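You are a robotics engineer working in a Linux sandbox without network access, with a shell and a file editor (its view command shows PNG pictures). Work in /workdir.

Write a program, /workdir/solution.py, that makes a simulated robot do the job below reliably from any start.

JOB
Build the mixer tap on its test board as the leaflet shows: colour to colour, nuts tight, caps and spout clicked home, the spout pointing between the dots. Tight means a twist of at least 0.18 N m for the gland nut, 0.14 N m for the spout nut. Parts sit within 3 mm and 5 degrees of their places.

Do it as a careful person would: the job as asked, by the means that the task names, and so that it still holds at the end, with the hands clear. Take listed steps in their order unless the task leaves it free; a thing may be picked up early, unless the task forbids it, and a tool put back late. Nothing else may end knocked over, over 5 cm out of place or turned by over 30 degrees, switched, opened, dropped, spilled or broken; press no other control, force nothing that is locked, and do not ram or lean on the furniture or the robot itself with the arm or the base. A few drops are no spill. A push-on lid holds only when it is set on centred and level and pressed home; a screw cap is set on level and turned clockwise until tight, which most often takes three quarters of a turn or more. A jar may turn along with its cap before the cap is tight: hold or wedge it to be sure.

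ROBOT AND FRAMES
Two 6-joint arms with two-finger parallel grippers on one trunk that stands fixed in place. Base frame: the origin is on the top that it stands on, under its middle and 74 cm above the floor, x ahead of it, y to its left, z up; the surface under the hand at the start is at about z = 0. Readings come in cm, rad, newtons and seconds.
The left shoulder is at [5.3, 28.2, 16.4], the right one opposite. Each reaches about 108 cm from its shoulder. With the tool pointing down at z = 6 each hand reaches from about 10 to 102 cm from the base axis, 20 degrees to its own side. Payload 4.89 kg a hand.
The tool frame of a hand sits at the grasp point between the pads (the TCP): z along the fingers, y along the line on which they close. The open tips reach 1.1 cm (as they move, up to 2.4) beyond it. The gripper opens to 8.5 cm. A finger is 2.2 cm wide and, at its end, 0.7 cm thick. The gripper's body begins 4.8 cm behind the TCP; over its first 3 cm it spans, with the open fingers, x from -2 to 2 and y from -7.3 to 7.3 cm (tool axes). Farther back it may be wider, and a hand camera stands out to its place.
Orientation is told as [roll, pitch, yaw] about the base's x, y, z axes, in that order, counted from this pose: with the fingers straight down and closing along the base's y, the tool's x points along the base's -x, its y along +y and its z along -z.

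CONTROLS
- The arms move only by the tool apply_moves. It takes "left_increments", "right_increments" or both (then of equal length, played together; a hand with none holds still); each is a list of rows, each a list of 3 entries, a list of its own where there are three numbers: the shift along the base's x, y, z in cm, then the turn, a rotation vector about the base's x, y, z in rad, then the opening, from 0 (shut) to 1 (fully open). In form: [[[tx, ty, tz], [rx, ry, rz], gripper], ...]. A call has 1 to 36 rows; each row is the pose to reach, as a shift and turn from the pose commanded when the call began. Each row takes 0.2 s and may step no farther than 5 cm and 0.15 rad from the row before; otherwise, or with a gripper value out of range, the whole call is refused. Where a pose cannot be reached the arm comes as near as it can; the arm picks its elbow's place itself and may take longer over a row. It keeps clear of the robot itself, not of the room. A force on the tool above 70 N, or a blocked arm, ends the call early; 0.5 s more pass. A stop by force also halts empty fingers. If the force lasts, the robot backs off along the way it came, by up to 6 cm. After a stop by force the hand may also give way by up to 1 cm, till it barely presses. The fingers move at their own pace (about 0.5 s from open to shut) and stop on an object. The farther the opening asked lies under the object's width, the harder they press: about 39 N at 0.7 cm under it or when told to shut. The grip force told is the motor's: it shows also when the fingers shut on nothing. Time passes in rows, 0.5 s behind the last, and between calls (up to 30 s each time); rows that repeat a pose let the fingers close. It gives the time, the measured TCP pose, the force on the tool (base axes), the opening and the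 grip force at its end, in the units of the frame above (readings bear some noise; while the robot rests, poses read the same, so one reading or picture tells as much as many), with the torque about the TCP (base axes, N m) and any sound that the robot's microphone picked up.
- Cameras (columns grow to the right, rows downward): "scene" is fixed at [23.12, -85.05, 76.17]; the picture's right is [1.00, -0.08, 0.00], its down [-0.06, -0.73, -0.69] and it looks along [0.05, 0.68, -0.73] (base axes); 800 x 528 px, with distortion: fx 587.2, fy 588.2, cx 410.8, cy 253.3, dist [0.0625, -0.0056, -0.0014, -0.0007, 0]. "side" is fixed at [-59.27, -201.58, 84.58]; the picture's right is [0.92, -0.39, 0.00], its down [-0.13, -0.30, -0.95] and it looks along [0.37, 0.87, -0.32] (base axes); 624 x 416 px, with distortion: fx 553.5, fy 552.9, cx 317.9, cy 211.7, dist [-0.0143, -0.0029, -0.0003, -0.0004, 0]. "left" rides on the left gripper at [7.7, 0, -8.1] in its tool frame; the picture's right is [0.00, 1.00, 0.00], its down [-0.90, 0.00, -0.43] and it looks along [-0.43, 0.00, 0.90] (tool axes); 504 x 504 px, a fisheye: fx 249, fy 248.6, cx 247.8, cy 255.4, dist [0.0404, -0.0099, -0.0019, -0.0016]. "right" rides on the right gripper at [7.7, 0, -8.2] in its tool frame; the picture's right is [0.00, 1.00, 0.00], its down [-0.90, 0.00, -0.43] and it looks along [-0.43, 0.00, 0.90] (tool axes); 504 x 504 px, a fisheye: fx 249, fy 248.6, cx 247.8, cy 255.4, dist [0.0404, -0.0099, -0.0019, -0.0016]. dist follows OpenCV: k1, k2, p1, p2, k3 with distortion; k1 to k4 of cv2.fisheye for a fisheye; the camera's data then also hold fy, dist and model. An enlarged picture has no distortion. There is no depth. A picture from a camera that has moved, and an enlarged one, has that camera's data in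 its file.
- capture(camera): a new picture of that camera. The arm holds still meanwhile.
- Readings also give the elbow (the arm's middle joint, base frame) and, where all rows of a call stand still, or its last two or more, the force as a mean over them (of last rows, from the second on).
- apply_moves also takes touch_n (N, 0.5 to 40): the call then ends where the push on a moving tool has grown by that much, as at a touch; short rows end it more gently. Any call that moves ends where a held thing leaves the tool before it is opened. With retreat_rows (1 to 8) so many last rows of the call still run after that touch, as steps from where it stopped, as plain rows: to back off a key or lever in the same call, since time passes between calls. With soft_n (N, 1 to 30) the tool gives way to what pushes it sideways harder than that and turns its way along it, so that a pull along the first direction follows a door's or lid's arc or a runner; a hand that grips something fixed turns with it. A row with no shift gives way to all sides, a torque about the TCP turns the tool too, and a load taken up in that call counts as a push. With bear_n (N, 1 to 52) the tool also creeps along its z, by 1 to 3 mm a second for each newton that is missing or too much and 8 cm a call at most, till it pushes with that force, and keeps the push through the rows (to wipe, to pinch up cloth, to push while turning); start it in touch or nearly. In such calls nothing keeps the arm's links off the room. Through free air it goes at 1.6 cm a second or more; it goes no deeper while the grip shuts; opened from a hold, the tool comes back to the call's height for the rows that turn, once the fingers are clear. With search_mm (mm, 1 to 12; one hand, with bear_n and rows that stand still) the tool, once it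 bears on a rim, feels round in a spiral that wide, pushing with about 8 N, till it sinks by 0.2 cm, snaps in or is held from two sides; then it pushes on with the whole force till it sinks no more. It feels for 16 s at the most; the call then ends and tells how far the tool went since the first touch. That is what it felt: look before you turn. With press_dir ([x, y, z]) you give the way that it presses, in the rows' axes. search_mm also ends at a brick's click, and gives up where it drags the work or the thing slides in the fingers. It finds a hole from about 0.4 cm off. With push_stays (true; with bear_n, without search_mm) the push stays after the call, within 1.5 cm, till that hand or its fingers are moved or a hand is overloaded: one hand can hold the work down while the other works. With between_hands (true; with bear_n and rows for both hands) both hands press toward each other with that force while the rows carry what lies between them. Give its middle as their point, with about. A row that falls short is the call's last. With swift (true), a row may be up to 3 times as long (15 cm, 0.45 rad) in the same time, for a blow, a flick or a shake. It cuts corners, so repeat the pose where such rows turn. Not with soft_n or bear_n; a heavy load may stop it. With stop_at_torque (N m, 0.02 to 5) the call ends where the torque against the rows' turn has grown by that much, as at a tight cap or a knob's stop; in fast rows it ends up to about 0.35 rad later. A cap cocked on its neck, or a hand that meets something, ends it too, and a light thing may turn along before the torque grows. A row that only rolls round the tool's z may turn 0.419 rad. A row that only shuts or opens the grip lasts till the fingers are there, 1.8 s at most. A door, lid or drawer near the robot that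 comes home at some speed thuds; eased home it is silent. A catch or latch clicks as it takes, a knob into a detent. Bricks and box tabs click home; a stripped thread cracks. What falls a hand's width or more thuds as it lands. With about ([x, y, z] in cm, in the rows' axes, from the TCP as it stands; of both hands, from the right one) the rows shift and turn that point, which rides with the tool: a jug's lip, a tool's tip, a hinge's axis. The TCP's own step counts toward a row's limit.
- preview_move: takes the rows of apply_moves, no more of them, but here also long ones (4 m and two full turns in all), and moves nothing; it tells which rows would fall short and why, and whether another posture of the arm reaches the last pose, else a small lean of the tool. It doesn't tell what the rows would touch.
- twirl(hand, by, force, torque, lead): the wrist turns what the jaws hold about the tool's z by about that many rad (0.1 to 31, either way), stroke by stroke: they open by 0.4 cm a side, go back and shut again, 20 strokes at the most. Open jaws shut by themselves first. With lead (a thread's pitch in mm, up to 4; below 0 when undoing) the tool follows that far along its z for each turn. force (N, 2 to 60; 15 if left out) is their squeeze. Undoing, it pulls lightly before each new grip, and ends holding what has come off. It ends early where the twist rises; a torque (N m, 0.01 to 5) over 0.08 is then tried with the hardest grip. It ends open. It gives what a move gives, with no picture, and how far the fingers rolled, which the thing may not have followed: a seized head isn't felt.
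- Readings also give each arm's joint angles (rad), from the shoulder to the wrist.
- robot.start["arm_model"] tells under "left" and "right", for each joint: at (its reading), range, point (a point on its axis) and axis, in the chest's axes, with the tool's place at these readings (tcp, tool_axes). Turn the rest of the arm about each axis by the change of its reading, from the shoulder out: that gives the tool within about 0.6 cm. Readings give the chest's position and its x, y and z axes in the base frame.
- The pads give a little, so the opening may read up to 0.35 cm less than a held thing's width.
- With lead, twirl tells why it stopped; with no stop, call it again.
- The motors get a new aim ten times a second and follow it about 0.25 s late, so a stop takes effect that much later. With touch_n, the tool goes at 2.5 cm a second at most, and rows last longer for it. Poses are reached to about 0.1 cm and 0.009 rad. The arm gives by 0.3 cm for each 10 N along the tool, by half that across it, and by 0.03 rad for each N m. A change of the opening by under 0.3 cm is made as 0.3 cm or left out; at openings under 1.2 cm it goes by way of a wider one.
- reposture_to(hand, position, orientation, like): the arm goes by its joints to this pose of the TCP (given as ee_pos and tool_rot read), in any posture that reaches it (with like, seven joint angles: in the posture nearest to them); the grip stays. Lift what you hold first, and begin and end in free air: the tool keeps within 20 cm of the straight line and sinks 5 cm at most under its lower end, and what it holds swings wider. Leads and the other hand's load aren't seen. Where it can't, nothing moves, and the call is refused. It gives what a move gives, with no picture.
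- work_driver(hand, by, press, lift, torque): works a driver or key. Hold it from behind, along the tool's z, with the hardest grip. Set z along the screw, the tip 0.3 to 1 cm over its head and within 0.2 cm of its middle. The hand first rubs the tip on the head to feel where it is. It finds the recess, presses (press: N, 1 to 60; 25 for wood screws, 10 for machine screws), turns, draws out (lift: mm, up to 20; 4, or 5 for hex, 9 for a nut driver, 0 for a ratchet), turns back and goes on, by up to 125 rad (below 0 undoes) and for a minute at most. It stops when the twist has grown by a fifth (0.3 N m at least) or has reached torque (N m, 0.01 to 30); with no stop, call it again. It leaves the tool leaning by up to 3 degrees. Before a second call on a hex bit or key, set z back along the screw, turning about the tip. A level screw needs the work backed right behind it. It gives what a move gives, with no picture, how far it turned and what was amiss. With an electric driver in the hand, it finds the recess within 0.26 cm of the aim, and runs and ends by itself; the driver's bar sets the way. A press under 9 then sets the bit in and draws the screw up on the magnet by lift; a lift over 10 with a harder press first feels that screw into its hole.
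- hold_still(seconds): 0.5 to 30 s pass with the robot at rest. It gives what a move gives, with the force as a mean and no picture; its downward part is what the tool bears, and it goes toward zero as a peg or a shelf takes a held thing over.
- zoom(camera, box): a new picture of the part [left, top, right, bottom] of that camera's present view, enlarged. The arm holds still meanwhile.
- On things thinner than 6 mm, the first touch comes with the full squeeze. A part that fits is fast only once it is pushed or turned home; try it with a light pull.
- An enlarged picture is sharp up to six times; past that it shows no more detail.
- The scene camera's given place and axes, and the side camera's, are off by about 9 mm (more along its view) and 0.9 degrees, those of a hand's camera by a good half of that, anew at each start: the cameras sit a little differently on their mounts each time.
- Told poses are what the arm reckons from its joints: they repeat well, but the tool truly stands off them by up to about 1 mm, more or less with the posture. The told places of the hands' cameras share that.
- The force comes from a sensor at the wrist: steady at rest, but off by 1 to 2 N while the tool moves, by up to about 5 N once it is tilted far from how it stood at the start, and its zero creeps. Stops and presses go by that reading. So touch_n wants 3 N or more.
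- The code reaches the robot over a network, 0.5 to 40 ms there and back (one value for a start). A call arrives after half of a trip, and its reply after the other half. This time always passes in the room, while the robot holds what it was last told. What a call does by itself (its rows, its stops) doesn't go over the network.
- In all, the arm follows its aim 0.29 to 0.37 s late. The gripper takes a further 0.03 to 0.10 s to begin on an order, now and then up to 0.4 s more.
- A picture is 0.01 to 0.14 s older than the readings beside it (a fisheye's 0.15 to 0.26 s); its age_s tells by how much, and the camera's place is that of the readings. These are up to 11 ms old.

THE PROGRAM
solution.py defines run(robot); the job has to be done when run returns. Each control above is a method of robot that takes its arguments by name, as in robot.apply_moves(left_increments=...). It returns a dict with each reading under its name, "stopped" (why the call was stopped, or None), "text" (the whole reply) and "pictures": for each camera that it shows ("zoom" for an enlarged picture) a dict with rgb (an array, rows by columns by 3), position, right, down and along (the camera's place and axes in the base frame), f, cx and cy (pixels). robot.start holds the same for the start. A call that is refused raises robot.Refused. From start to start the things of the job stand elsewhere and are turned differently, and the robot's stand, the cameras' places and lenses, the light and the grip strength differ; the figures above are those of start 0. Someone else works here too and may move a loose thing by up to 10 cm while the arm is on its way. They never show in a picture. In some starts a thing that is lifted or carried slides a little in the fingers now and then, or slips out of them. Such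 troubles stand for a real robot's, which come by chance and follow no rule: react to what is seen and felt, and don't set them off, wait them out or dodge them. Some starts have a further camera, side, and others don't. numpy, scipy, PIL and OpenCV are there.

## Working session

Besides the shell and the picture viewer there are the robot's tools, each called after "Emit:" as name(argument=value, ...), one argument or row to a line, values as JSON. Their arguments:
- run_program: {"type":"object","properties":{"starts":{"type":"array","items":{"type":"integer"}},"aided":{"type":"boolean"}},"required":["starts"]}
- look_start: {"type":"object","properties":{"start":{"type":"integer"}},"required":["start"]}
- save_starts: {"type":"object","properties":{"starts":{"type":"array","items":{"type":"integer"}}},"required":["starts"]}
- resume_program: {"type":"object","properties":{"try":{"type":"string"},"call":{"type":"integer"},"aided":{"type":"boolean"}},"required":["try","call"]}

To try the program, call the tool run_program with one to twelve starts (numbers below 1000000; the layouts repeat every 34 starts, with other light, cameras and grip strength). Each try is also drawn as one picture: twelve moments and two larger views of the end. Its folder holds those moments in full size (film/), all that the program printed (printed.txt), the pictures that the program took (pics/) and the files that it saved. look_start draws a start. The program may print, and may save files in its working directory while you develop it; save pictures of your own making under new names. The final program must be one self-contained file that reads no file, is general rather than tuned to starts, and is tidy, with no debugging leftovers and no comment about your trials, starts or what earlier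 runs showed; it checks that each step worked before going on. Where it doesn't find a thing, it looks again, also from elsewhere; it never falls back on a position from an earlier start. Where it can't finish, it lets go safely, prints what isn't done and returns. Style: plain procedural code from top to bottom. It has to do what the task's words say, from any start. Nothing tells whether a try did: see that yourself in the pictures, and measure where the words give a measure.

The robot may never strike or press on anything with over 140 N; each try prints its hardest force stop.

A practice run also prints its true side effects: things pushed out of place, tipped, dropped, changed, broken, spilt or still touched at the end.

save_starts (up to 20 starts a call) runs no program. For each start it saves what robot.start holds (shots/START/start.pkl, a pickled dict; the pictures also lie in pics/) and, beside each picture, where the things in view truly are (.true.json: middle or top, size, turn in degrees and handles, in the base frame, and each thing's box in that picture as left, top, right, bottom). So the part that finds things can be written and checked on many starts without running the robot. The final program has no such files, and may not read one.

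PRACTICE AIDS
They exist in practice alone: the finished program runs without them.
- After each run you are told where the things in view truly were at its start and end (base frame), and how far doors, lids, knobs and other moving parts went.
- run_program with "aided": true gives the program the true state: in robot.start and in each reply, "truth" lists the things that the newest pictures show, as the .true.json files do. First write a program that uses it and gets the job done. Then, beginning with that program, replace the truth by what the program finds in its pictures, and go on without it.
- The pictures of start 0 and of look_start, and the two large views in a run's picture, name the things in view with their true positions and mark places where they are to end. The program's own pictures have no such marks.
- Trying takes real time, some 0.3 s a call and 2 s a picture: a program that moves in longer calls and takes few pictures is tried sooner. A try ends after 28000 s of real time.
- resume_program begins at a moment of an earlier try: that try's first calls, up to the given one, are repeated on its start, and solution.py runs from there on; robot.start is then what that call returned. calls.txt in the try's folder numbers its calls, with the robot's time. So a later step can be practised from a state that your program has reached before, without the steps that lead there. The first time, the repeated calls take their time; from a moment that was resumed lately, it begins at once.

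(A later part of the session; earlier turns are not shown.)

```bash
cd /workdir && cat src/g_pick.py
```

```text
# ---------------------------------------------------------------- picking up

# width: between the shut jaws; tips: height of the finger tips over the foot; shut, open: the gaps asked for;
# aside: from the part's axis to the TCP along the jaws (the soft ring is taken by its wall)
Grip = namedtuple("Grip", "width tips shut open aside", defaults=[0.0])
GRIPS = {
    "wall rose": Grip(5.6, 0.15, 4.6, 6.8), "union seal": Grip(2.2, 0.12, 2.2, 3.5),
    "mixer body": Grip(3.8, 3.0, 2.8, 5.0), "cartridge": Grip(0.8, 4.55, 0.0, 2.0),
    "gland nut": Grip(3.75, 0.25, 2.7, 4.9), "spout bush": Grip(2.36, 1.9, 1.3, 3.5),
    "spout ring": Grip(0.33, 0.35, 0.0, 1.4, 1.41), "spout nut": Grip(3.95, 0.5, 2.9, 5.1),
    "valve cover": Grip(4.55, 0.2, 3.5, 5.8), "cross lever": Grip(2.1, 0.3, 1.1, 3.3),
    "index cap": Grip(1.87, 0.25, 0.8, 3.1), "spout": Grip(1.85, 12.6, 0.0, 3.6),
}
YAWS = {"spout": [0, PI / 2, -PI / 2], "mixer body": [0, PI], "cross lever": np.add.outer([0, PI], [0, 0.2, -0.2, 0.4, -0.4]).ravel()}


def grasp_pose(thing, yaw, lean=0.0, offset=0.0, higher=0.0):
    """The tool pose that takes a standing part, offset along the pads. A long part's own yaw is added."""
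    grip = GRIPS[thing["kind"]]
    yaw += heading(thing["pose"][1][:, 0]) if thing["kind"] in LONG else 0
    axes = upright(yaw) @ turn(lean * Y)
    tips = grip.tips + higher + 1.1 * abs(np.sin(lean)) + offset * np.sin(lean)
    return thing["pose"][0] + tips * Z - axes @ [offset, grip.aside, tip_reach(grip.width)], axes


def hover_over(thing, grasp, extra=0.0):
    """Where the finger tips are clear of the thing: back along the tool, or more steeply if that lies nearly flat."""
    back = -grasp[1][:, 2]
    back = np.r_[back[:2] / max(back[2], 1.2 - back[2]), 1]
    return shifted(grasp, extra * Z + (height_of(thing["shape"]) - GRIPS[thing["kind"]].tips + 1.5) * back)


def lifted(thing, grasp):
    """Where the tool has drawn the thing clear: straight up out of its stand or off the tap, else the way it came."""
    if thing["kind"] == "spout" and tilt(thing["pose"]) < 0.1:
        return shifted(grasp, 4.5 * thing["pose"][1][:, 2])
    return shifted(grasp, 5 * Z) if place_of(thing)[2] > 1.5 else hover_over(thing, grasp)


def manners(kind):
    """The (lean, offset, higher) of the grasps that suit a part, the plainest first."""
    if kind == "spout":
        return [(0, 0, 0), (-0.6, 0, -4.0), (-0.8, 0, -4.0)]
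    if kind == "spout ring":  # a whole finger would wedge in it, so only its corner goes in
        return [(0.5, -1.0, 0), (-0.5, 1.0, 0)]
    plain = [(lean, offset, 0) for lean in (0, 0.15, -0.15, 0.3, -0.3, 0.5, -0.5, 0.7, -0.7, 0.9)
             for offset in (0, 0.6, -0.6) if 1.1 * abs(np.sin(lean)) + offset * np.sin(lean) < 0.4]
    return plain + [(1.1, -0.8, 0)] + [(0, 0, height_of(SHAPES[kind]) - 0.5 - GRIPS[kind].tips)] * ("nut" in kind)


def grasp_options(hand, thing, parking):
    """The ways (merit, (yaw, lean, offset, higher)) in which this hand has room to take the thing."""
    kind, options = thing["kind"], []
    solids = obstacles(hand, [thing], parking) + solids_of(thing["shape"][6:], thing["pose"])  # the spout's own neck
    yaws = YAWS.get(kind, np.arange(32) * PI / 16)
    for lean, offset, higher in manners(kind):
        grasps = [grasp_pose(thing, yaw, lean, offset, higher) for yaw in yaws]
        poses = grasps + [hover_over(thing, grasp, extra) for extra in (0, 5) for grasp in grasps]
        free = pose_clearance(hand, poses, GRIPS[kind].open, solids).reshape(3, -1).min(0)
        awkward = 1.5 * abs(lean) + 0.4 * abs(offset) + 0.3 * bool(higher)
        for yaw, grasp, room in zip(yaws, grasps, free):
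            if room > 0.1:
                askew = 0.08 * abs(polar(hand, grasp)[5]) + abs(np.sin(yaw)) * (kind in LONG)
                options.append((min(room, 1.0) + 0.1 * room - askew - awkward, (yaw, lean, offset, higher)))
        if not awkward and free.max() > 2.5:
            break
    return options


def measure(thing, pictures, reach):
    """Where a thing is, from two pictures of it: (pose, fit). The spout's chrome mirrors the table, which blurs
    its outline, so its foot is taken as known."""
    shape = thing["shape"]
    if thing["kind"] == "spout":
        foot = thing["pose"][0]
        pose = spin_match(shape, (foot, turn(STAND_PLAY * (foot[2] < 1) * Y)), pictures[0])
        return pose, min(slide_match(shape, pose, picture, 0.05)[1] for picture in pictures)
    first, fit = slide_match(shape, thing["pose"], pictures[0], reach)
    ray = unit(focus_of(thing)[0] - camera(pictures[0])[0])
    sideways = unit(np.cross(ray, camera(pictures[1])[0] - camera(pictures[0])[0]))
    second, second_fit = slide_match(shape, first, pictures[1], 0.8, (ray, 0.15 * sideways))
    return refine(shape, second, pictures, EYE, (Z,) * (thing["kind"] in LONG))[0], min(fit, second_fit)


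def shut_on(hand, kind):
    """Shuts the jaws on a part; on the soft seal so that it is held and yet stays round."""
    for _ in range(8):
        set_jaws(hand, GRIPS[kind].shut)
        if kind != "union seal" or abs(finger_gap(hand) - GRIPS[kind].shut) < 0.06:
            return
        set_jaws(hand, GRIPS[kind].width + 0.6)
    set_jaws(hand, GRIPS[kind].shut)


def holding(hand):
    """Whether the readings allow that the held thing is still in the fingers; a soft one hardly shows in the force."""
    squeezed = S["reading"][hand + "_grip_force"] > 2 or S["held"][hand]["kind"] in SOFT
    return squeezed and finger_gap(hand) > 0.15 and not S["slipped"]


def take_hold(hand, thing):
    """Notes that the thing rides with the hand from now on."""
    thing["taken at"], thing["hold"] = S["aim"][hand], chain(inverse(S["aim"][hand]), thing["pose"])
    S["held"][hand], S["slipped"] = thing, False
    S["load"][hand] = balls_of(solids_of(thing["shape"], thing["hold"]))


def let_go(hand, thing):
    """Opens the jaws and lifts them clear of the thing."""
    grip = GRIPS[thing["kind"]]
    thing["pose"] = chain(told_pose(hand), thing["hold"])
    set_jaws(hand, finger_gap(hand) + grip.open - grip.width)
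    S["held"][hand], S["load"][hand] = None, np.zeros((0, 4))
    straight(hand, hover_over(thing, S["aim"][hand]), 0.7)


def hold_seen(hand, thing):
    """How the thing sits between the fingers, by a picture: (pose in the tool frame, fit)."""
    tool = S["aim"][hand]
    pose, shape = chain(tool, thing["hold"]), thing["shape"]
    if thing["kind"] == "spout":
        collar, pivot = pose[0] + 3 * pose[1][:, 2], tool[0] + tool[1][:, 2]
        picture = look(hand, collar, 4)
        seen, fit = slide_match(shape[:2], pose, picture, 2)
        shift = refine(shape[:2], seen, [picture])[0][0] - pose[0]
        swing = turn(np.cross(unit(collar - pivot), unit(collar + shift - pivot)))
        return chain(inverse(tool), (pivot + swing @ (pose[0] - pivot), swing @ pose[1])), fit
    picture = look(hand, *focus_of({**thing, "pose": pose}))
    plane = unit(np.cross(tool[1][:, 1], Z)), 0.3 * tool[1][:, 1]
    if thing["kind"] == "spout ring":
        pose, fit = slide_match(shape, pose, picture, 0.4, plane)
    else:
        pose, fit = max((slide_match(shape, shifted(pose, -sunk * Z), picture, 0.5, plane) for sunk in (0, 0.4, 0.8, 1.2)),
                        key=lambda match: match[1])
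        turns = (tool[1][:, 1],) * (thing["kind"] not in SOFT) + (pose[1][:, 2],) * (thing["kind"] in LONG)
        pose = refine(shape, pose, [picture], EYE, turns, (8, 5, 3, 2))[0]
    place, axes = chain(inverse(tool), pose)
    return (np.r_[place[0], thing["hold"][0][1], place[2]], axes), fit


def lift(hand, thing):
    """Lifts the held thing clear, or lets go of it where it sticks to the tap, which would come along.
    Tells whether it came free."""
    grasp, rest = S["aim"][hand], force(hand)[2]
    if place_of(thing)[2] > 3 and thing["kind"] != "mixer body":
        rise(hand, 0.5, 0.15, settle=SETTLE)
        if force(hand)[2] < min(rest, 0) - 3.5:
            straight(hand, grasp, 0.15)
            let_go(hand, thing)
            return False
    straight(hand, lifted(thing, grasp), 0.7)
    return True


def pick(hand, thing, way):
    """Measures the thing closely, takes it and lifts it. Tells whether that worked."""
    kind, grip, floor = thing["kind"], GRIPS[thing["kind"]], thing["pose"][0][2]
    above = look_down_on(hand, *focus_of(thing), grasp_pose(thing, *way)[1])
    if above is None:
        return False
    seen = known("stand")[0] if kind == "spout" else thing
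    pose, fit = slide_match(seen["shape"], seen["pose"], above, 1.8)
    if fit < 0.35:
        return False
    seen["pose"] = refine(seen["shape"], pose, [above], turns=(Z,) * (seen["kind"] in LONG))[0]
    thing["pose"] = np.r_[seen["pose"][0][:2], floor], thing["pose"][1]
    if not travel(hand, hover_over(thing, grasp_pose(thing, *way))):
        return False
    aslant = look(hand, *focus_of(thing))
    pose, fit = measure(thing, [above, aslant], 0.2)
    if fit < 0.3 or abs(pose[0][2] - floor) > 0.35:
        return False
    thing["pose"] = np.r_[pose[0][:2], floor], pose[1]
    if kind == "mixer body" and band_votes(aslant, pose) + band_votes(above, pose) <= 0:
        thing["pose"] = chain(thing["pose"], HALF_TURN)
        return False
    grasp = grasp_pose(thing, *way)
    hover = hover_over(thing, grasp)
    straight(hand, hover)
    if not straight(hand, grasp, 0.4, touch_n=5):
        straight(hand, hover)
        return False
    shut_on(hand, kind)
    take_hold(hand, thing)
    if not holding(hand) or abs(finger_gap(hand) - grip.width) > 0.3:
        let_go(hand, thing)
        return False
    thing["first seen"] = thing["hold"] if kind in ("spout", "spout ring") else hold_seen(hand, thing)[0]
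    return lift(hand, thing)


def set_down(hand, pose):
    if not straight(hand, pose, 0.3, touch_n=5) and holding(hand):
        push(hand, pose[0][2] + 0.3, 10)


def put_back(hand, thing):
    """Sets the held thing down where it was taken from, or failing that right below, and lets go."""
    if holding(hand) and travel(hand, lifted(thing, thing["taken at"])):
        set_down(hand, thing["taken at"])
    elif holding(hand):
        set_down(hand, shifted(S["aim"][hand], -chain(S["aim"][hand], thing["hold"])[0] * Z))
    let_go(hand, thing)
```

```bash
cd /workdir && cat src/g_recover.py src/i_run.py
```

```text
# ---------------------------------------------------------------- parts that have been moved, or have fallen

# where a part that isn't upright is taken from the side: its width there and the height of that on its axis
WAISTS = {
    "wall rose": (5.5, 0.7), "union seal": (2.0, 0.55), "mixer body": (3.2, 5.8), "cartridge": (2.2, 2.2),
    "gland nut": (3.75, 1.0), "spout bush": (2.36, 1.7), "spout ring": (2.5, 0.55), "spout nut": (3.95, 1.3),
    "valve cover": (4.55, 0.8), "cross lever": (6.8, 1.0), "index cap": (1.87, 0.65), "spout": (1.85, 11.0),
}


def oddities(picture):
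    """The places on the table or the board where the picture shows something that nothing known accounts for."""
    field = edges_of(picture, 1.5)
    field = field / (field[..., 2:] + 40)
    board = {"shape": SHAPES["board"] + SHAPES["board's trim"], "pose": on_board(0, SPAN, 0)}
    for thing in S["things"] + [board]:
        for piece in thing["shape"]:
            origin, axes = chain(thing["pose"], piece["pose"])
            hull = np.vstack([circle(r + 0.35, z) for r, z in piece["profile"]]) @ axes.T + origin
            cv2.fillConvexPoly(field, cv2.convexHull(np.int32(np.clip(project(picture, hull), -9999, 9999))), 0)
    eye, axes = camera(picture)
    mean = cv2.GaussianBlur(field, (0, 0), picture["f"] / length(picture["at"] - eye))
    corners = mean[..., 2] - length(mean[..., :2])
    peaks = np.argwhere((corners == cv2.dilate(corners, np.ones((45, 45)))) & (corners > 0.27))
    solids = [one for one in obstacles(picture["hand"], S["things"] + S["missed"]) if one[2] > BOARD_TOP]
    places = []
    for row, column in sorted(peaks, key=lambda peak: -corners[tuple(peak)]):
        ray = axes @ np.r_[([column, row] - picture["centre"]) / picture["f"], 1]
        place = eye + ray * (1 + floor_at(eye + ray * (BOARD_TOP - eye[2]) / ray[2]) - eye[2]) / ray[2]
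        ground = colours_at(picture, (place, EYE), circle(4.5, -1))
        if ((place[2] > BOARD_TOP or ground.count("wood") + ground.count("brass") > 9)
                and in_sight(picture, place + circle(1, 0)).all() and not hidden(eye, place, solids)):
            places.append(place)
    return places


def floor_at(place):
    return BOARD_TOP if gaps(np.r_[place[:2], 1, 0][None], S["fixtures"][:1])[0] <= 0 else 0.0


def postures(kind):
    """The axes of the ways in which a part may come to lie."""
    if kind in LONG:
        tilts, steps, about = (0, PI / 2, -PI / 2 if kind == "spout" else PI), 72, X
    else:
        tilts, steps, about = np.arange(4 if kind in EITHER_WAY_UP else 7) * PI / 6, 24, Y
    return [turn(2 * PI * step / steps * Z) @ turn(angle * about) for angle in tilts
            for step in range(steps if kind in LONG or np.sin(angle) > 0.1 else 1)]


def evidence(shape, pose, pictures):
    """How well the pictures bear out this pose: (the fit summed along the outlines, the mean fit)."""
    fits = np.array([slide_match(shape, pose, picture, 0.03)[1] for picture in pictures])
    return (fits - 0.35) @ [len(outline(shape, pose, picture)[0]) ** 0.5 for picture in pictures], fits.mean()


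def best_pose(kind, guesses, pictures):
    """The pose that fits all pictures best, from these guesses and the same turned over: (evidence, pose)."""
    shape, trials = SHAPES[kind], []
    over = 2 * middle_of(shape) * Z, turn(PI * X)
    for guess in guesses + [chain(guess, over) for guess in guesses if kind not in EITHER_WAY_UP]:
        pose = refine(shape, guess, pictures, EYE, EYE, (16, 10, 5, 3))[0]
        for pose in (pose, refine(shape, guess, pictures, turns=(Z,))[0]):
            trials.append((evidence(shape, pose, pictures), pose))
    return max(trials, key=lambda trial: trial[0])


def examine(hand, kind, colour, place, floors):
    """Looks closely for a part that rests at this place at one of these heights, however it lies.
    Notes and gives the part, or None."""
    shape = SHAPES[kind]
    size = max(radius_of(kind), height_of(shape) / 2)
    pictures = views_of(hand, np.r_[place[:2], np.mean(floors) + 1], 1.6 * size + 2, 3)
    if len(pictures) < 2:
        return None
    matches = [slide_match(shape, resting(shape, axes, np.r_[place[:2], floor]), pictures[0], 0.8 * size + 0.8)
               for axes in postures(kind) for floor in floors]
    matches.sort(key=lambda match: (0.25 - match[1]) * len(outline(shape, match[0], pictures[0], 0.3)[0]) ** 0.5)
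    (_, fit), pose = best_pose(kind, [pose for pose, _ in matches[:4 + len(floors)]], pictures)
    inner = 0.88 * outline(shape, pose, pictures[0])[0] + 0.12 * middle_of(shape)
    colours = colours_at(pictures[0], pose, inner) if fit > 0.45 else ["none"]
    own = [name for name in colours if name in (colour or SWATCHES.get(kind, SWATCHES["wall rose"])[0][2] + " grey" * (kind in LONG))]
    thing = {"kind": kind, "shape": shape, "pose": pose, "colour": colour, "fit": fit}
    place = place_of(thing)
    if len(own) < 0.2 * len(colours) or any(length(place_of(other) - place) < 0.8 for other in known(kind)):
        return None
    if place[2] < floor_at(place) + 0.3:
        place[2] = floor_at(place)
    axes = pose[1] @ turn(PI * X) if kind in EITHER_WAY_UP and tilt(pose) > PI / 2 else pose[1]
    if kind == "mixer body" and sum(band_votes(picture, pose) for picture in pictures) < 0:
        axes = axes @ HALF_TURN[1]
    thing["pose"] = resting(shape, turn(heading(axes[:, 0]) * Z) if tilt((place, axes)) < 0.1 else axes, place)
    S["things"].append(thing)
    return thing


def spot_part(hand, kind, colour, pictures, tried):
    """Examines the places not yet tried at which the pictures may show the part. Gives the part, or None."""
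    if kind == "spout":
        return find_spout(hand, pictures)
    places = [place_of(thing) for picture in pictures for thing in sightings(picture, [kind])
              if all(length(place_of(other) - place_of(thing)) > 1.5 for other in S["things"])]
    for place in places + [place for picture in pictures for place in oddities(picture)[:4]]:
        if all(length((place - other)[:2]) > 1.5 for other in tried):
            tried.append(place)
            thing = examine(hand, kind, colour, place, [floor_at(place)])
            if thing:
                return thing
    return None


def look_round(hand, thing, origin):
    """Looks for a part where it was last known, on the tap too, round that place and along the way that it came
    from its origin. Gives the part, or None."""
    forget(thing)
    S["missed"] = [] if S["slipped"] else [thing]
    kind, last, tried = thing["kind"], place_of(thing), []
    colour = thing["colour"] if thing["colour"] in ("red", "blue") else None
    set_jaws(hand, 4)
    found = None
    if kind == "spout":
        foot = on_board(0, 0, PLACES[kind].seat)[0]
        for picture in views_of(hand, foot + 12 * Z, 13, 1) if length(thing["pose"][0] - foot) < 4 else ():
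            found = spout_on(picture, foot, 0.1)
            S["things"] += [found] if found else []
    elif min(length((on_board(0, y, 0)[0] - last)[:2]) for y in (-SPAN, 0, SPAN)) < 2.5:
        found = examine(hand, kind, colour, last, np.arange(PLACES[kind].seat, PLACES[kind].entry + 0.3, 0.7))
    for place in [last, origin, (last + origin) / 2, *(last + circle(16, 0)[::4])]:
        found = found or spot_part(hand, kind, colour, views_of(hand, np.r_[place[:2], 1], 15, 1), tried)
    S["missed"] = []
    return found


def search(kind, colour):
    """Looks all over the table for a part, with both hands' cameras. Tells whether it turned up."""
    tried = []
    for standpoints in (STANDPOINTS, MORE_STANDPOINTS):
        for hand in SIDE:
            park(OTHER[hand])
            for standpoint in standpoints:
                if travel(hand, swung_to(hand, *standpoint)) and spot_part(hand, kind, colour, scan(hand), tried):
                    return True
    return False


def side_grasps(thing, angle):
    """Grasps (merit, tool pose, the part's new axes) in which the part can be set down tilted by only this angle."""
    kind, pose, grasps = thing["kind"], thing["pose"], []
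    width, waist = WAISTS[kind]
    spins = [heading(-pose[1][2])] if tilt(pose) < 3 else np.arange(12) * PI / 6
    if kind in LONG:
        spins = [spin for spin in (PI / 2, -PI / 2) if spin * pose[1][2, 1] < 0.15]
    offset, depth = np.mgrid[-1:1.01:0.1, 0:1.3:0.05].reshape(2, -1, 1)
    for spin in spins:
        goal = resting(thing["shape"], turn(angle * Y) @ turn(-spin * Z), np.zeros(3))
        floors = (pose, place_of(thing)[2]), (goal, 5.25 * (kind == "mixer body" and angle == 0))
        for axes in [upright(spin + flip) @ turn(lean * Y) for flip in (0, PI) for lean in np.arange(-PI, PI, PI / 24)]:
            tips = waist * Z - offset * axes[:, 0] + depth * axes[:, 2]
            margin = np.minimum(1.1 - abs(offset), depth)[:, 0]
            for (origin, turned_to), floor in floors:
                up = turned_to[2] @ axes
                height = origin[2] + tips @ turned_to[2] - abs(up[:2]) @ [1.1, width / 2 + 1] - floor
                margin[(height < 0.12) | (up[2] > -0.12)] = -1
            if margin.max() >= 0:
                tcp = tips[margin.argmax()] - tip_reach(width) * axes[:, 2]
                grasps.append((margin.max(), chain(pose, (tcp, axes)), goal[1]))
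    return grasps


def free_spots(thing):
    """The places on the table that both hands reach and that have most room round them."""
    spots = np.mgrid[10:50:2, -48:49:2, 0:1].reshape(3, -1).T.astype(float)
    reaches = cdist(spots[:, :2], [shoulder(hand)[:2] for hand in SIDE])
    spots = spots[(reaches.min(1) > 23) & (reaches.max(1) < 84)]
    solids = [one for one in obstacles("left", [thing]) if one[2] < 15]
    merits = gaps(np.c_[spots + 2 * Z, np.full(len(spots), 10)], solids) - 0.04 * length(spots - thing["pose"][0])
    chosen = []
    for spot in spots[np.argsort(-merits)]:
        if chain(inverse(S["leaflet"]), (spot, EYE))[0][0] < 0 and all(length(spot - other) > 5 for other in chosen):
            chosen.append(spot)
    return chosen[:8]


def shifts_of(hand, thing, angle, parking):
    """Yields the ways to bring the part to a free spot and to this tilt: (tool pose that takes it, tool pose that
    sets it down, open gap, shut gap)."""
    kind, solids, spots = thing["kind"], obstacles(hand, [thing], parking), free_spots(thing)
    grip, width, grasps = GRIPS[kind], WAISTS[kind][0], []
    if tilt(thing["pose"]) < 0.1:
        grasps += [(merit + 9, grasp_pose(thing, *way), EYE, grip.open, grip.shut)
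                   for merit, way in grasp_options(hand, thing, parking)]
    if tilt(thing["pose"]) >= 0.1 or kind in LONG:
        grasps += [(*option, width + 1.2, width - 0.7 * (kind not in SOFT)) for option in side_grasps(thing, angle)]
    for _, grasp, axes, opening, shut in sorted(grasps, key=lambda option: -option[0]):
        if pose_clearance(hand, [grasp, hover_over(thing, grasp)], opening, solids).min() < 0.1:
            continue
        hold = chain(inverse(grasp), thing["pose"])
        load = balls_of(solids_of(thing["shape"], hold))
        goals = [chain(resting(thing["shape"], turn(k * PI / 6 * Z) @ axes, spot), inverse(hold))
                 for spot in spots for k in range(12)]
        loads = np.array([np.c_[load[:, :3] @ goal[1].T + goal[0], load[:, 3]] for goal in goals])
        room = np.min([pose_clearance(hand, goals, opening, solids), gaps(loads, solids).min(1),
                       pose_clearance(hand, [hover_over(thing, goal) for goal in goals], opening, solids)], 0)
        radius, *_, yaw = np.transpose([polar(hand, goal) for goal in goals])
        merits = np.minimum(room, 1.5) - 0.004 * np.arange(len(goals)) - 0.1 * abs(yaw) - 0.1 * np.maximum(radius - 80, 0)
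        for best in np.argsort(-merits)[:4]:
            if room[best] > 0.4 and next(routes(hand, lifted(thing, grasp), shifted(goals[best], 2 * Z), shut, solids), None):
                yield grasp, goals[best], opening, shut
                break


def carry_over(hand, thing, grasp, goal, shut):
    """Takes the part in this grasp and sets it down at the goal."""
    if not travel(hand, hover_over(thing, grasp)):
        return
    pose, fit = slide_match(thing["shape"], thing["pose"], look(hand, *focus_of(thing)), 0.3)
    grasp, thing["pose"] = shifted(grasp, pose[0] - thing["pose"][0]), pose
    if fit < 0.25 or not straight(hand, grasp, 0.4, touch_n=5):
        straight(hand, hover_over(thing, grasp))
        return
    set_jaws(hand, shut)
    take_hold(hand, thing)
    if not lift(hand, thing):
        return
    if holding(hand) and travel(hand, shifted(goal, 2 * Z), goal):
        set_down(hand, goal)
        let_go(hand, thing)
    else:
        put_back(hand, thing)


def move_aside(thing):
    """Moves a part to a free spot, turning it as near upright as one grasp allows. Tells whether there was a way."""
    origin = place_of(thing)
    steady = np.arctan2(thing["shape"][0]["profile"][1, 0], 0.6 * height_of(thing["shape"]))  # it drops back from less
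    for angle in (0, 0.5 * steady, 0.7 * steady, 0.85 * steady, PI / 2, PI):
        if angle > tilt(thing["pose"]) + 0.4 * (angle >= PI / 2):
            break
        for hand in sorted(SIDE, key=lambda hand: length(S["aim"][hand][0] - origin)):
            for parking in parkings(OTHER[hand]):
                for grasp, goal, opening, shut in islice(shifts_of(hand, thing, angle, parking), 4):
                    set_jaws(hand, opening)
                    if park(OTHER[hand], [parking]) and way_to(hand, hover_over(thing, grasp), grasp):
                        carry_over(hand, thing, grasp, goal, shut)
                        look_round(hand, thing, origin)
                        return True
    return False


def make_room(things):
    """Stands one of these parts where it can be taken, or else moves a neighbour that is in the way."""
    near = [other for other in S["things"] if other["kind"] in GRIPS and other["kind"] != "spout" and not other.get("fitted")
            and 0 < length(place_of(other) - place_of(things[0])) < 14 + radius_of(other["kind"])]
    near.sort(key=lambda other: length(place_of(other) - place_of(things[0])) - height_of(other["shape"]))
    return any(move_aside(thing) for thing in things + near if thing["kind"] != "spout")




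def run(robot):
    begin(robot)
    done = 0
    if survey():
        while done < len(STEPS) and do_step(*STEPS[done]):
            done += 1
    for hand in SIDE:
        park(hand)
    if done < len(STEPS):
        print("Not fitted:", ", ".join(kind for kind, _, _ in STEPS[done:]))
    else:
        print("The tap is built.")
```

```bash
cd /workdir && cat src/h_build.py
```

```text
# ---------------------------------------------------------------- fitting a part

# over, base: the shape that marks the part's place, and the height of its foot; the rest are heights of the part's
# foot: entry where it meets the tap, caught where it can no longer fall off, seat where it ends.
# fingers, press: the gap and the force with which the finger tips press it home.
Place = namedtuple("Place", "over base entry caught seat fingers press")
PLACES = {
    "wall rose": Place("union", BOARD_TOP, 6.4, 2.1, 1.8, 2.9, 15),
    "union seal": Place("union", BOARD_TOP, 6.4, 6.2, 5.0, 1.6, 25),
    "mixer body": Place("union", BOARD_TOP, 6.4, 3.9, 3.6, 1.4, 30),
    "cartridge": Place("end column", 3.6, 9.8, 9.58, 7.0, 0.0, 45),
    "gland nut": Place("end column", 3.6, 14.0, 9.9, 9.2, None, None),
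    "spout bush": Place("middle column", 3.6, 9.8, 9.62, 7.4, 1.0, 45),
    "spout ring": Place("spout bush", 7.4, 10.6, 10.42, 9.8, 2.5, 15),
    "spout nut": Place("spout bush", 7.4, 10.6, 9.9, 9.2, None, None),
    "valve cover": Place("gland nut", 9.2, 14.0, 9.8, 9.5, 1.6, 15),
    "cross lever": Place("stem", 7.0, 14.0, 11.8, 11.5, 1.1, 15),
    "index cap": Place("stem", 7.0, 14.0, 13.75, 13.4, 0.0, 50),
    "spout": Place("spout nut", 9.2, 11.2, 8.6, 8.17, None, None),
}
# the leaflet's order: each part, its side (red 1, middle 0, blue -1) and, where it matters, its colour
STEPS = [
    ("wall rose", 1, None), ("wall rose", -1, None), ("union seal", 1, None), ("union seal", -1, None),
    ("mixer body", 0, None), ("cartridge", 1, "red"), ("cartridge", -1, "blue"),
    ("gland nut", 1, None), ("gland nut", -1, None), ("spout bush", 0, None), ("spout ring", 0, None),
    ("spout nut", 0, None), ("valve cover", 1, None), ("valve cover", -1, None),
    ("cross lever", 1, None), ("cross lever", -1, None), ("index cap", 1, "red"), ("index cap", -1, "blue"),
    ("spout", 0, None),
]
STEEPEST = {"mixer body": 0.3, "union seal": 0.3, "index cap": 0.3, "cartridge": 0.3, "spout": 0.8}  # lean of the hand at fitting
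PUSH_FITS = ("union seal", "cartridge", "spout bush", "index cap")
TWISTS = {"gland nut": 0.3, "spout nut": 0.25}  # N m, safely over what counts as tight


def planned_seat(kind, side):
    yaw = PI if kind == "spout" else -S["red side"] * PI / 2
    return on_board(0, side * S["red side"] * SPAN, PLACES[kind].seat, yaw)


def tool_for(seat, hold, height):
    """The tool pose that has the held part over its seat, with its foot at this height."""
    return chain((np.r_[seat[0][:2], height], seat[1]), inverse(hold))


def best_spin(hand, kind, seat, hold, parking):
    """The turn of the part about its axis that leaves the hand most room at the seat; None if none does."""
    count = {"mixer body": 1, "spout": 1, "cross lever": 2}.get(kind, 24)
    spins = [(np.zeros(3), turn(2 * PI * k / count * Z)) for k in range(count)]
    tools = [tool_for(chain(seat, spin), hold, z) for z in (PLACES[kind].caught, PLACES[kind].entry + 2) for spin in spins]
    free = pose_clearance(hand, tools, GRIPS[kind].open, obstacles(hand, on_axis(seat), parking)).reshape(2, -1).min(0)
    merits = [min(room, 2) - 0.3 * abs(polar(hand, tool)[5]) - 9 * (room < 0.1) for room, tool in zip(free, tools)]
    return spins[np.argmax(merits)] if free.max() >= 0.1 else None


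def on_axis(seat):
    """The body and the parts that are fitted on the same axis as this seat."""
    return [thing for thing in S["things"] if thing.get("fitted")
            and (thing["kind"] == "mixer body" or length((thing["pose"][0] - seat[0])[:2]) < 1)]


def spin_to_carry(hand, thing, grasp, seat, parking):
    """The best spin at the seat for a thing in this grasp; None if there is no way to fetch it and carry it there."""
    kind, hold, hover = thing["kind"], chain(inverse(grasp), thing["pose"]), hover_over(thing, grasp)
    spin = best_spin(hand, kind, seat, hold, parking)
    if not spin or not next(routes(hand, S["aim"][hand], hover, GRIPS[kind].open, obstacles(hand, (), parking)), None):
        return None
    S["load"][hand] = balls_of(solids_of(thing["shape"], hold)) + [0, 0, 0, 0.25]
    goal = tool_for(chain(seat, spin), hold, PLACES[kind].entry + 1.5)
    route = next(routes(hand, hover, goal, GRIPS[kind].width, obstacles(hand, [thing], parking)), None)
    S["load"][hand] = np.zeros((0, 4))
    return spin if route else None


def can_work(hand, seat, parking):
    """Whether the hand can come straight down over the seat."""
    solids = obstacles(hand, on_axis(seat), parking)
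    return any(next(routes(hand, S["aim"][hand], (seat[0] + 8 * Z, axes), 2, solids), None)
               for axes in uprights_at(hand, seat[0]))


def plans(things, seat, failed=()):
    """Yields the ways to bring one of these things to the seat, the easiest first: (thing, hand, way to grasp it,
    spin at the seat, parking of the other hand). Ways like those that have failed count as harder."""
    options = []
    for hand in SIDE:
        away = length(S["aim"][hand][0] - seat[0]) > length(S["aim"][OTHER[hand]][0] - seat[0])
        for rank, parking in enumerate(parkings(OTHER[hand])):
            if not can_work(hand, seat, parking):
                continue
            ways = [(merit, thing, way) for thing in things for merit, way in grasp_options(hand, thing, parking)
                    if abs(way[1]) <= STEEPEST.get(thing["kind"], 0.5)]
            for merit, thing, way in ways:
                doubt = sum(0.15 + 0.3 * (abs(wrap(way[0] - yaw)) < 0.5) for other, yaw in failed if other == hand)
                merit += min(thing["fit"], 0.7) - 0.25 * away - 0.05 * rank - doubt
                options.append((merit, thing, hand, way, parking))
            if max([merit for merit, _, _ in ways], default=0) > 1 and rank > 0:
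                break
    for _, thing, hand, way, parking in sorted(options, key=lambda option: -option[0])[:200]:
        spin = spin_to_carry(hand, thing, grasp_pose(thing, *way), seat, parking)
        if spin:
            yield thing, hand, way, spin, parking


def choose(things, seat, failed):
    """The first plan that the arms can follow, with the other hand parked for it; or None."""
    for thing, hand, way, spin, parking in islice(plans(things, seat, failed), 40):
        if park(OTHER[hand], [parking]):
            grasp = grasp_pose(thing, *way)
            if S["jaws"][hand] != GRIPS[thing["kind"]].open:
                set_jaws(hand, GRIPS[thing["kind"]].open)
            if way_to(hand, hover_over(thing, grasp), grasp):
                return thing, hand, way, spin
    return None


def out_of_reach(first):
    """The loose parts of the steps from this one on that couldn't be fetched once the tap has grown to their turn."""
    things, stuck = S["things"], []
    for index, (kind, side, colour) in list(enumerate(STEPS))[first:]:
        used = {earlier for earlier, _, _ in STEPS[:index]} - {kind}
        S["things"] = [thing for thing in things if thing["kind"] not in used]
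        S["things"] += [{"kind": earlier, "shape": SHAPES[earlier], "pose": planned_seat(earlier, its_side), "fitted": True}
                        for earlier, its_side, _ in STEPS[:index]]
        if side < 1 or colour:
            stuck += [thing for thing in loose(kind, colour)
                      if tilt(thing["pose"]) < 0.1 and not next(plans([thing], planned_seat(kind, side)), None)]
    S["things"] = things
    return stuck


def lay_out(first):
    """Moves the parts that would come to be out of reach to free spots, while that can still be done."""
    for _ in range(3):
        for hand in SIDE:
            park(hand)
        if not any([move_aside(thing) for thing in out_of_reach(first) if thing["kind"] != "spout"]):
            break


def measured_seat(hand, kind, seat, axes):
    """The seat as close pictures of the tap show it; None if they don't."""
    place, found = PLACES[kind], []
    for along in (SPAN, -SPAN) if kind == "mixer body" else (0,):
        shape, foot = SHAPES[place.over], np.r_[seat[0][:2], place.base] + along * seat[1][:, 0]
        picture = look_down_on(hand, foot + height_of(shape) * Z, 2.7, axes)
        if picture is None:
            return None
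        pose, fit = slide_match(shape, (foot, EYE), picture, 0.5)
        if fit < 0.3:
            return None
        found.append(refine(shape, pose, [picture])[0][0])
    axes = turn(heading(found[0] - found[1]) * Z) if len(found) > 1 else seat[1]
    return np.r_[np.mean(found, 0)[:2], place.seat], axes


def still_held(hand, thing):
    """Checks that the thing is in the fingers, and notes it if a picture shows that it has slid there."""
    seen, fit = hold_seen(hand, thing)
    S["slipped"] |= fit < 0.2 and S["reading"][hand + "_grip_force"] < 0.7
    if not holding(hand) or fit < 0.2:
        return holding(hand) and thing["kind"] in SOFT
    hold = chain(chain(seen, inverse(thing["first seen"])), thing["hold"])
    sight, up = unit(hold[0] - S["mount"][hand][0]), S["aim"][hand][1][2]
    shift, swing = hold[0] - thing["hold"][0], length(rotvec(hold[1] @ thing["hold"][1].T))
    slide = np.cross(shift, sight)
    if swing > 0.04 or thing["kind"] in ("spout", "spout ring") or (abs(up @ sight) > 0.93 and length(slide) > 0.07):
        thing["hold"] = hold
    elif length(slide) > 0.07:
        sunk = slide[1] / np.cross(-up, sight)[1]
        thing["hold"] = shifted(thing["hold"], -sunk * up if sunk > 0 else shift - sight * (shift @ up) / (sight @ up))
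    top = chain(thing["hold"], (height_of(thing["shape"]) * Z, EYE))[0][2]
    S["slipped"] |= thing["kind"] == "union seal" and top > tip_reach(finger_gap(hand)) + 0.1
    return not S["slipped"]


def set_on(hand, thing, seat):
    """Lowers the held part onto the tap, feeling round till it is caught there. Tells whether it is."""
    place = PLACES[thing["kind"]]
    lowest = 5.7 if thing["kind"] == "union seal" else place.seat - 0.3
    height = place.entry
    for offset in [np.zeros(3), *circle(0.12, 0)[::4], *circle(0.25, 0)[2::4]]:
        aim = shifted(seat, offset)
        straight(hand, tool_for(aim, thing["hold"], height + 0.3), 0.7)
        straight(hand, tool_for(aim, thing["hold"], lowest), 0.15, touch_n=4)
        height = chain(told_pose(hand), thing["hold"])[0][2]
        if height > place.caught:
            height = place.caught - 0.15 + push(hand, tool_for(aim, thing["hold"], place.caught - 0.15)[0][2], 10)
        if height <= place.caught or S["slipped"]:
            return not S["slipped"]
        straight(hand, tool_for(aim, thing["hold"], height + 0.3), 0.3)
    straight(hand, tool_for(seat, thing["hold"], place.entry + 1.5), 0.5)
    return False


def tighten(hand, thing):
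    """Screws the held nut on till the twist has risen to what it needs. Tells whether it did."""
    rise(hand, -0.1)
    tight = False
    for _ in range(3):
        stop = act("twirl", hand=hand, by=24, force=20, torque=TWISTS[thing["kind"]], lead=1.5)["stopped"]
        tight = "rose to the torque" in (stop or "")
        if tight:
            break
    S["aim"][hand], S["jaws"][hand] = told_pose(hand), finger_gap(hand)
    return tight


def press_home(hand, thing, seat):
    """Presses on the part with the finger tips. Tells whether they came down to where its top belongs."""
    place = PLACES[thing["kind"]]
    top = np.r_[seat[0][:2], place.seat + height_of(thing["shape"]) + tip_reach(place.fingers)]
    set_jaws(hand, place.fingers)
    if not any(travel(hand, (top + (place.entry - place.seat + 1.5) * Z, axes)) for axes in uprights_at(hand, top)):
        return False
    hover = S["aim"][hand]
    straight(hand, (top, hover[1]), 0.2, touch_n=3)
    short = push(hand, top[2], place.press)
    if thing["kind"] in SOFT:
        set_jaws(hand, place.fingers + 1.5)
    straight(hand, hover, 1.0)
    return abs(short) < 0.2


def seated(hand, thing, seat):
    """Measures the fitted part from two sides and tells whether it is at its seat."""
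    expected = {**thing, "pose": seat}
    pictures = views_of(hand, *focus_of(expected), 2)
    if len(pictures) < 2:
        return False
    pose, fit = measure(expected, pictures, 0.4)
    turned_by = length(rotvec(pose[1] @ seat[1].T))
    return fit > 0.3 and length(pose[0] - seat[0]) < 0.27 and turned_by < 0.07


def deliver(hand, thing, seat):
    """Carries the held part to its seat and sets it on, or else puts it back. Tells whether it is on."""
    if (holding(hand) and travel(hand, tool_for(seat, thing["hold"], PLACES[thing["kind"]].entry + 1.5))
            and still_held(hand, thing) and set_on(hand, thing, seat)):
        return True
    put_back(hand, thing)
    return False


def rests_on(thing, seat):
    """Whether the loose part rests squarely on its seat, so that it only has to be fixed there."""
    askew = thing["kind"] in ("mixer body", "cross lever") and abs(thing["pose"][1][:, 0] @ seat[1][:, 1]) > 0.06
    return tilt(thing["pose"]) < 0.1 and length((thing["pose"][0] - seat[0])[:2]) < 0.3 and not askew


def take_on_tap(hand, thing):
    """Takes hold of a part that sits on the tap, squarely from above. Tells whether it did."""
    set_jaws(hand, GRIPS[thing["kind"]].open)
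    for yaw in [0] if thing["kind"] in LONG else [heading(-axes[:, 0]) for axes in uprights_at(hand, thing["pose"][0])]:
        grasp = grasp_pose(thing, yaw)
        if travel(hand, hover_over(thing, grasp, 3)) and straight(hand, grasp, 0.4, touch_n=5):
            set_jaws(hand, GRIPS[thing["kind"]].shut)
            take_hold(hand, thing)
            return True
    return False


def secure(hand, thing, seat):
    """Fixes a part that has been set on the tap, and lets go. Tells whether it sits as it should."""
    kind, place, fixed = thing["kind"], PLACES[thing["kind"]], True
    if S["held"][hand] and not place.press:
        off_axis = length(thing["hold"][0][:2]) > 0.15 or thing["hold"][1][2, 2] > -0.999
        if off_axis if kind in TWISTS else thing["hold"][1][2, 2] > -0.98:
            let_go(hand, thing)
    if not (place.press or S["held"][hand] or take_on_tap(hand, thing)):
        return False
    if kind in TWISTS:
        fixed = tighten(hand, thing)
    elif kind == "spout":
        now = chain(S["aim"][hand], thing["hold"])
        goal = np.r_[seat[0][:2], now[0][2]], seat[1]
        if length(rotvec(now[1] @ goal[1].T)) > 0.02:
            follow(hand, [chain(blend(now, goal, share), inverse(thing["hold"])) for share in np.linspace(0, 1, 30)])
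        push(hand, tool_for(seat, thing["hold"], place.seat - 2)[0][2], 20 if "snap" in S["heard"] else 56)
        fixed = "snap" in S["heard"]
    elif S["held"][hand] and kind in ("cartridge", "spout bush", "index cap"):
        push(hand, tool_for(seat, thing["hold"], place.seat)[0][2], 20)
    if S["held"][hand]:
        let_go(hand, thing)
    if kind in PUSH_FITS:
        fixed = press_home(hand, thing, seat)
    if fixed and (seated(hand, thing, seat) or place.press and press_home(hand, thing, seat) and seated(hand, thing, seat)):
        thing.update(pose=seat, fitted=True)
    return "fitted" in thing


def do_step(kind, side, colour):
    """Fetches a part and fits it, starting over where that goes wrong. Tells whether it is fitted."""
    planned, failed, S["heard"] = planned_seat(kind, side), [], ""
    if kind == "mixer body":
        lay_out(STEPS.index((kind, side, colour)) + 1)
    for _ in range(12):
        if not (loose(kind, colour) or search(kind, colour)):
            return False
        choice = choose([thing for thing in loose(kind, colour) if tilt(thing["pose"]) < 0.1], planned, failed)
        if choice is None:
            if not make_room(loose(kind, colour)):
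                return False
            continue
        thing, hand, way, spin = choice
        hold, origin = chain(inverse(grasp_pose(thing, *way)), thing["pose"]), place_of(thing)
        seat = measured_seat(hand, kind, planned, upright(heading(-tool_for(chain(planned, spin), hold, 0)[1][:, 0])))
        seat = seat and chain(seat, spin)
        if seat and pick(hand, thing, way) and deliver(hand, thing, seat) and secure(hand, thing, seat):
            return True
        failed.append((hand, way[0]))
        thing = look_round(hand, thing, origin)
        if seat and thing and rests_on(thing, seat) and secure(hand, thing, seat):
            return True
    return False
```

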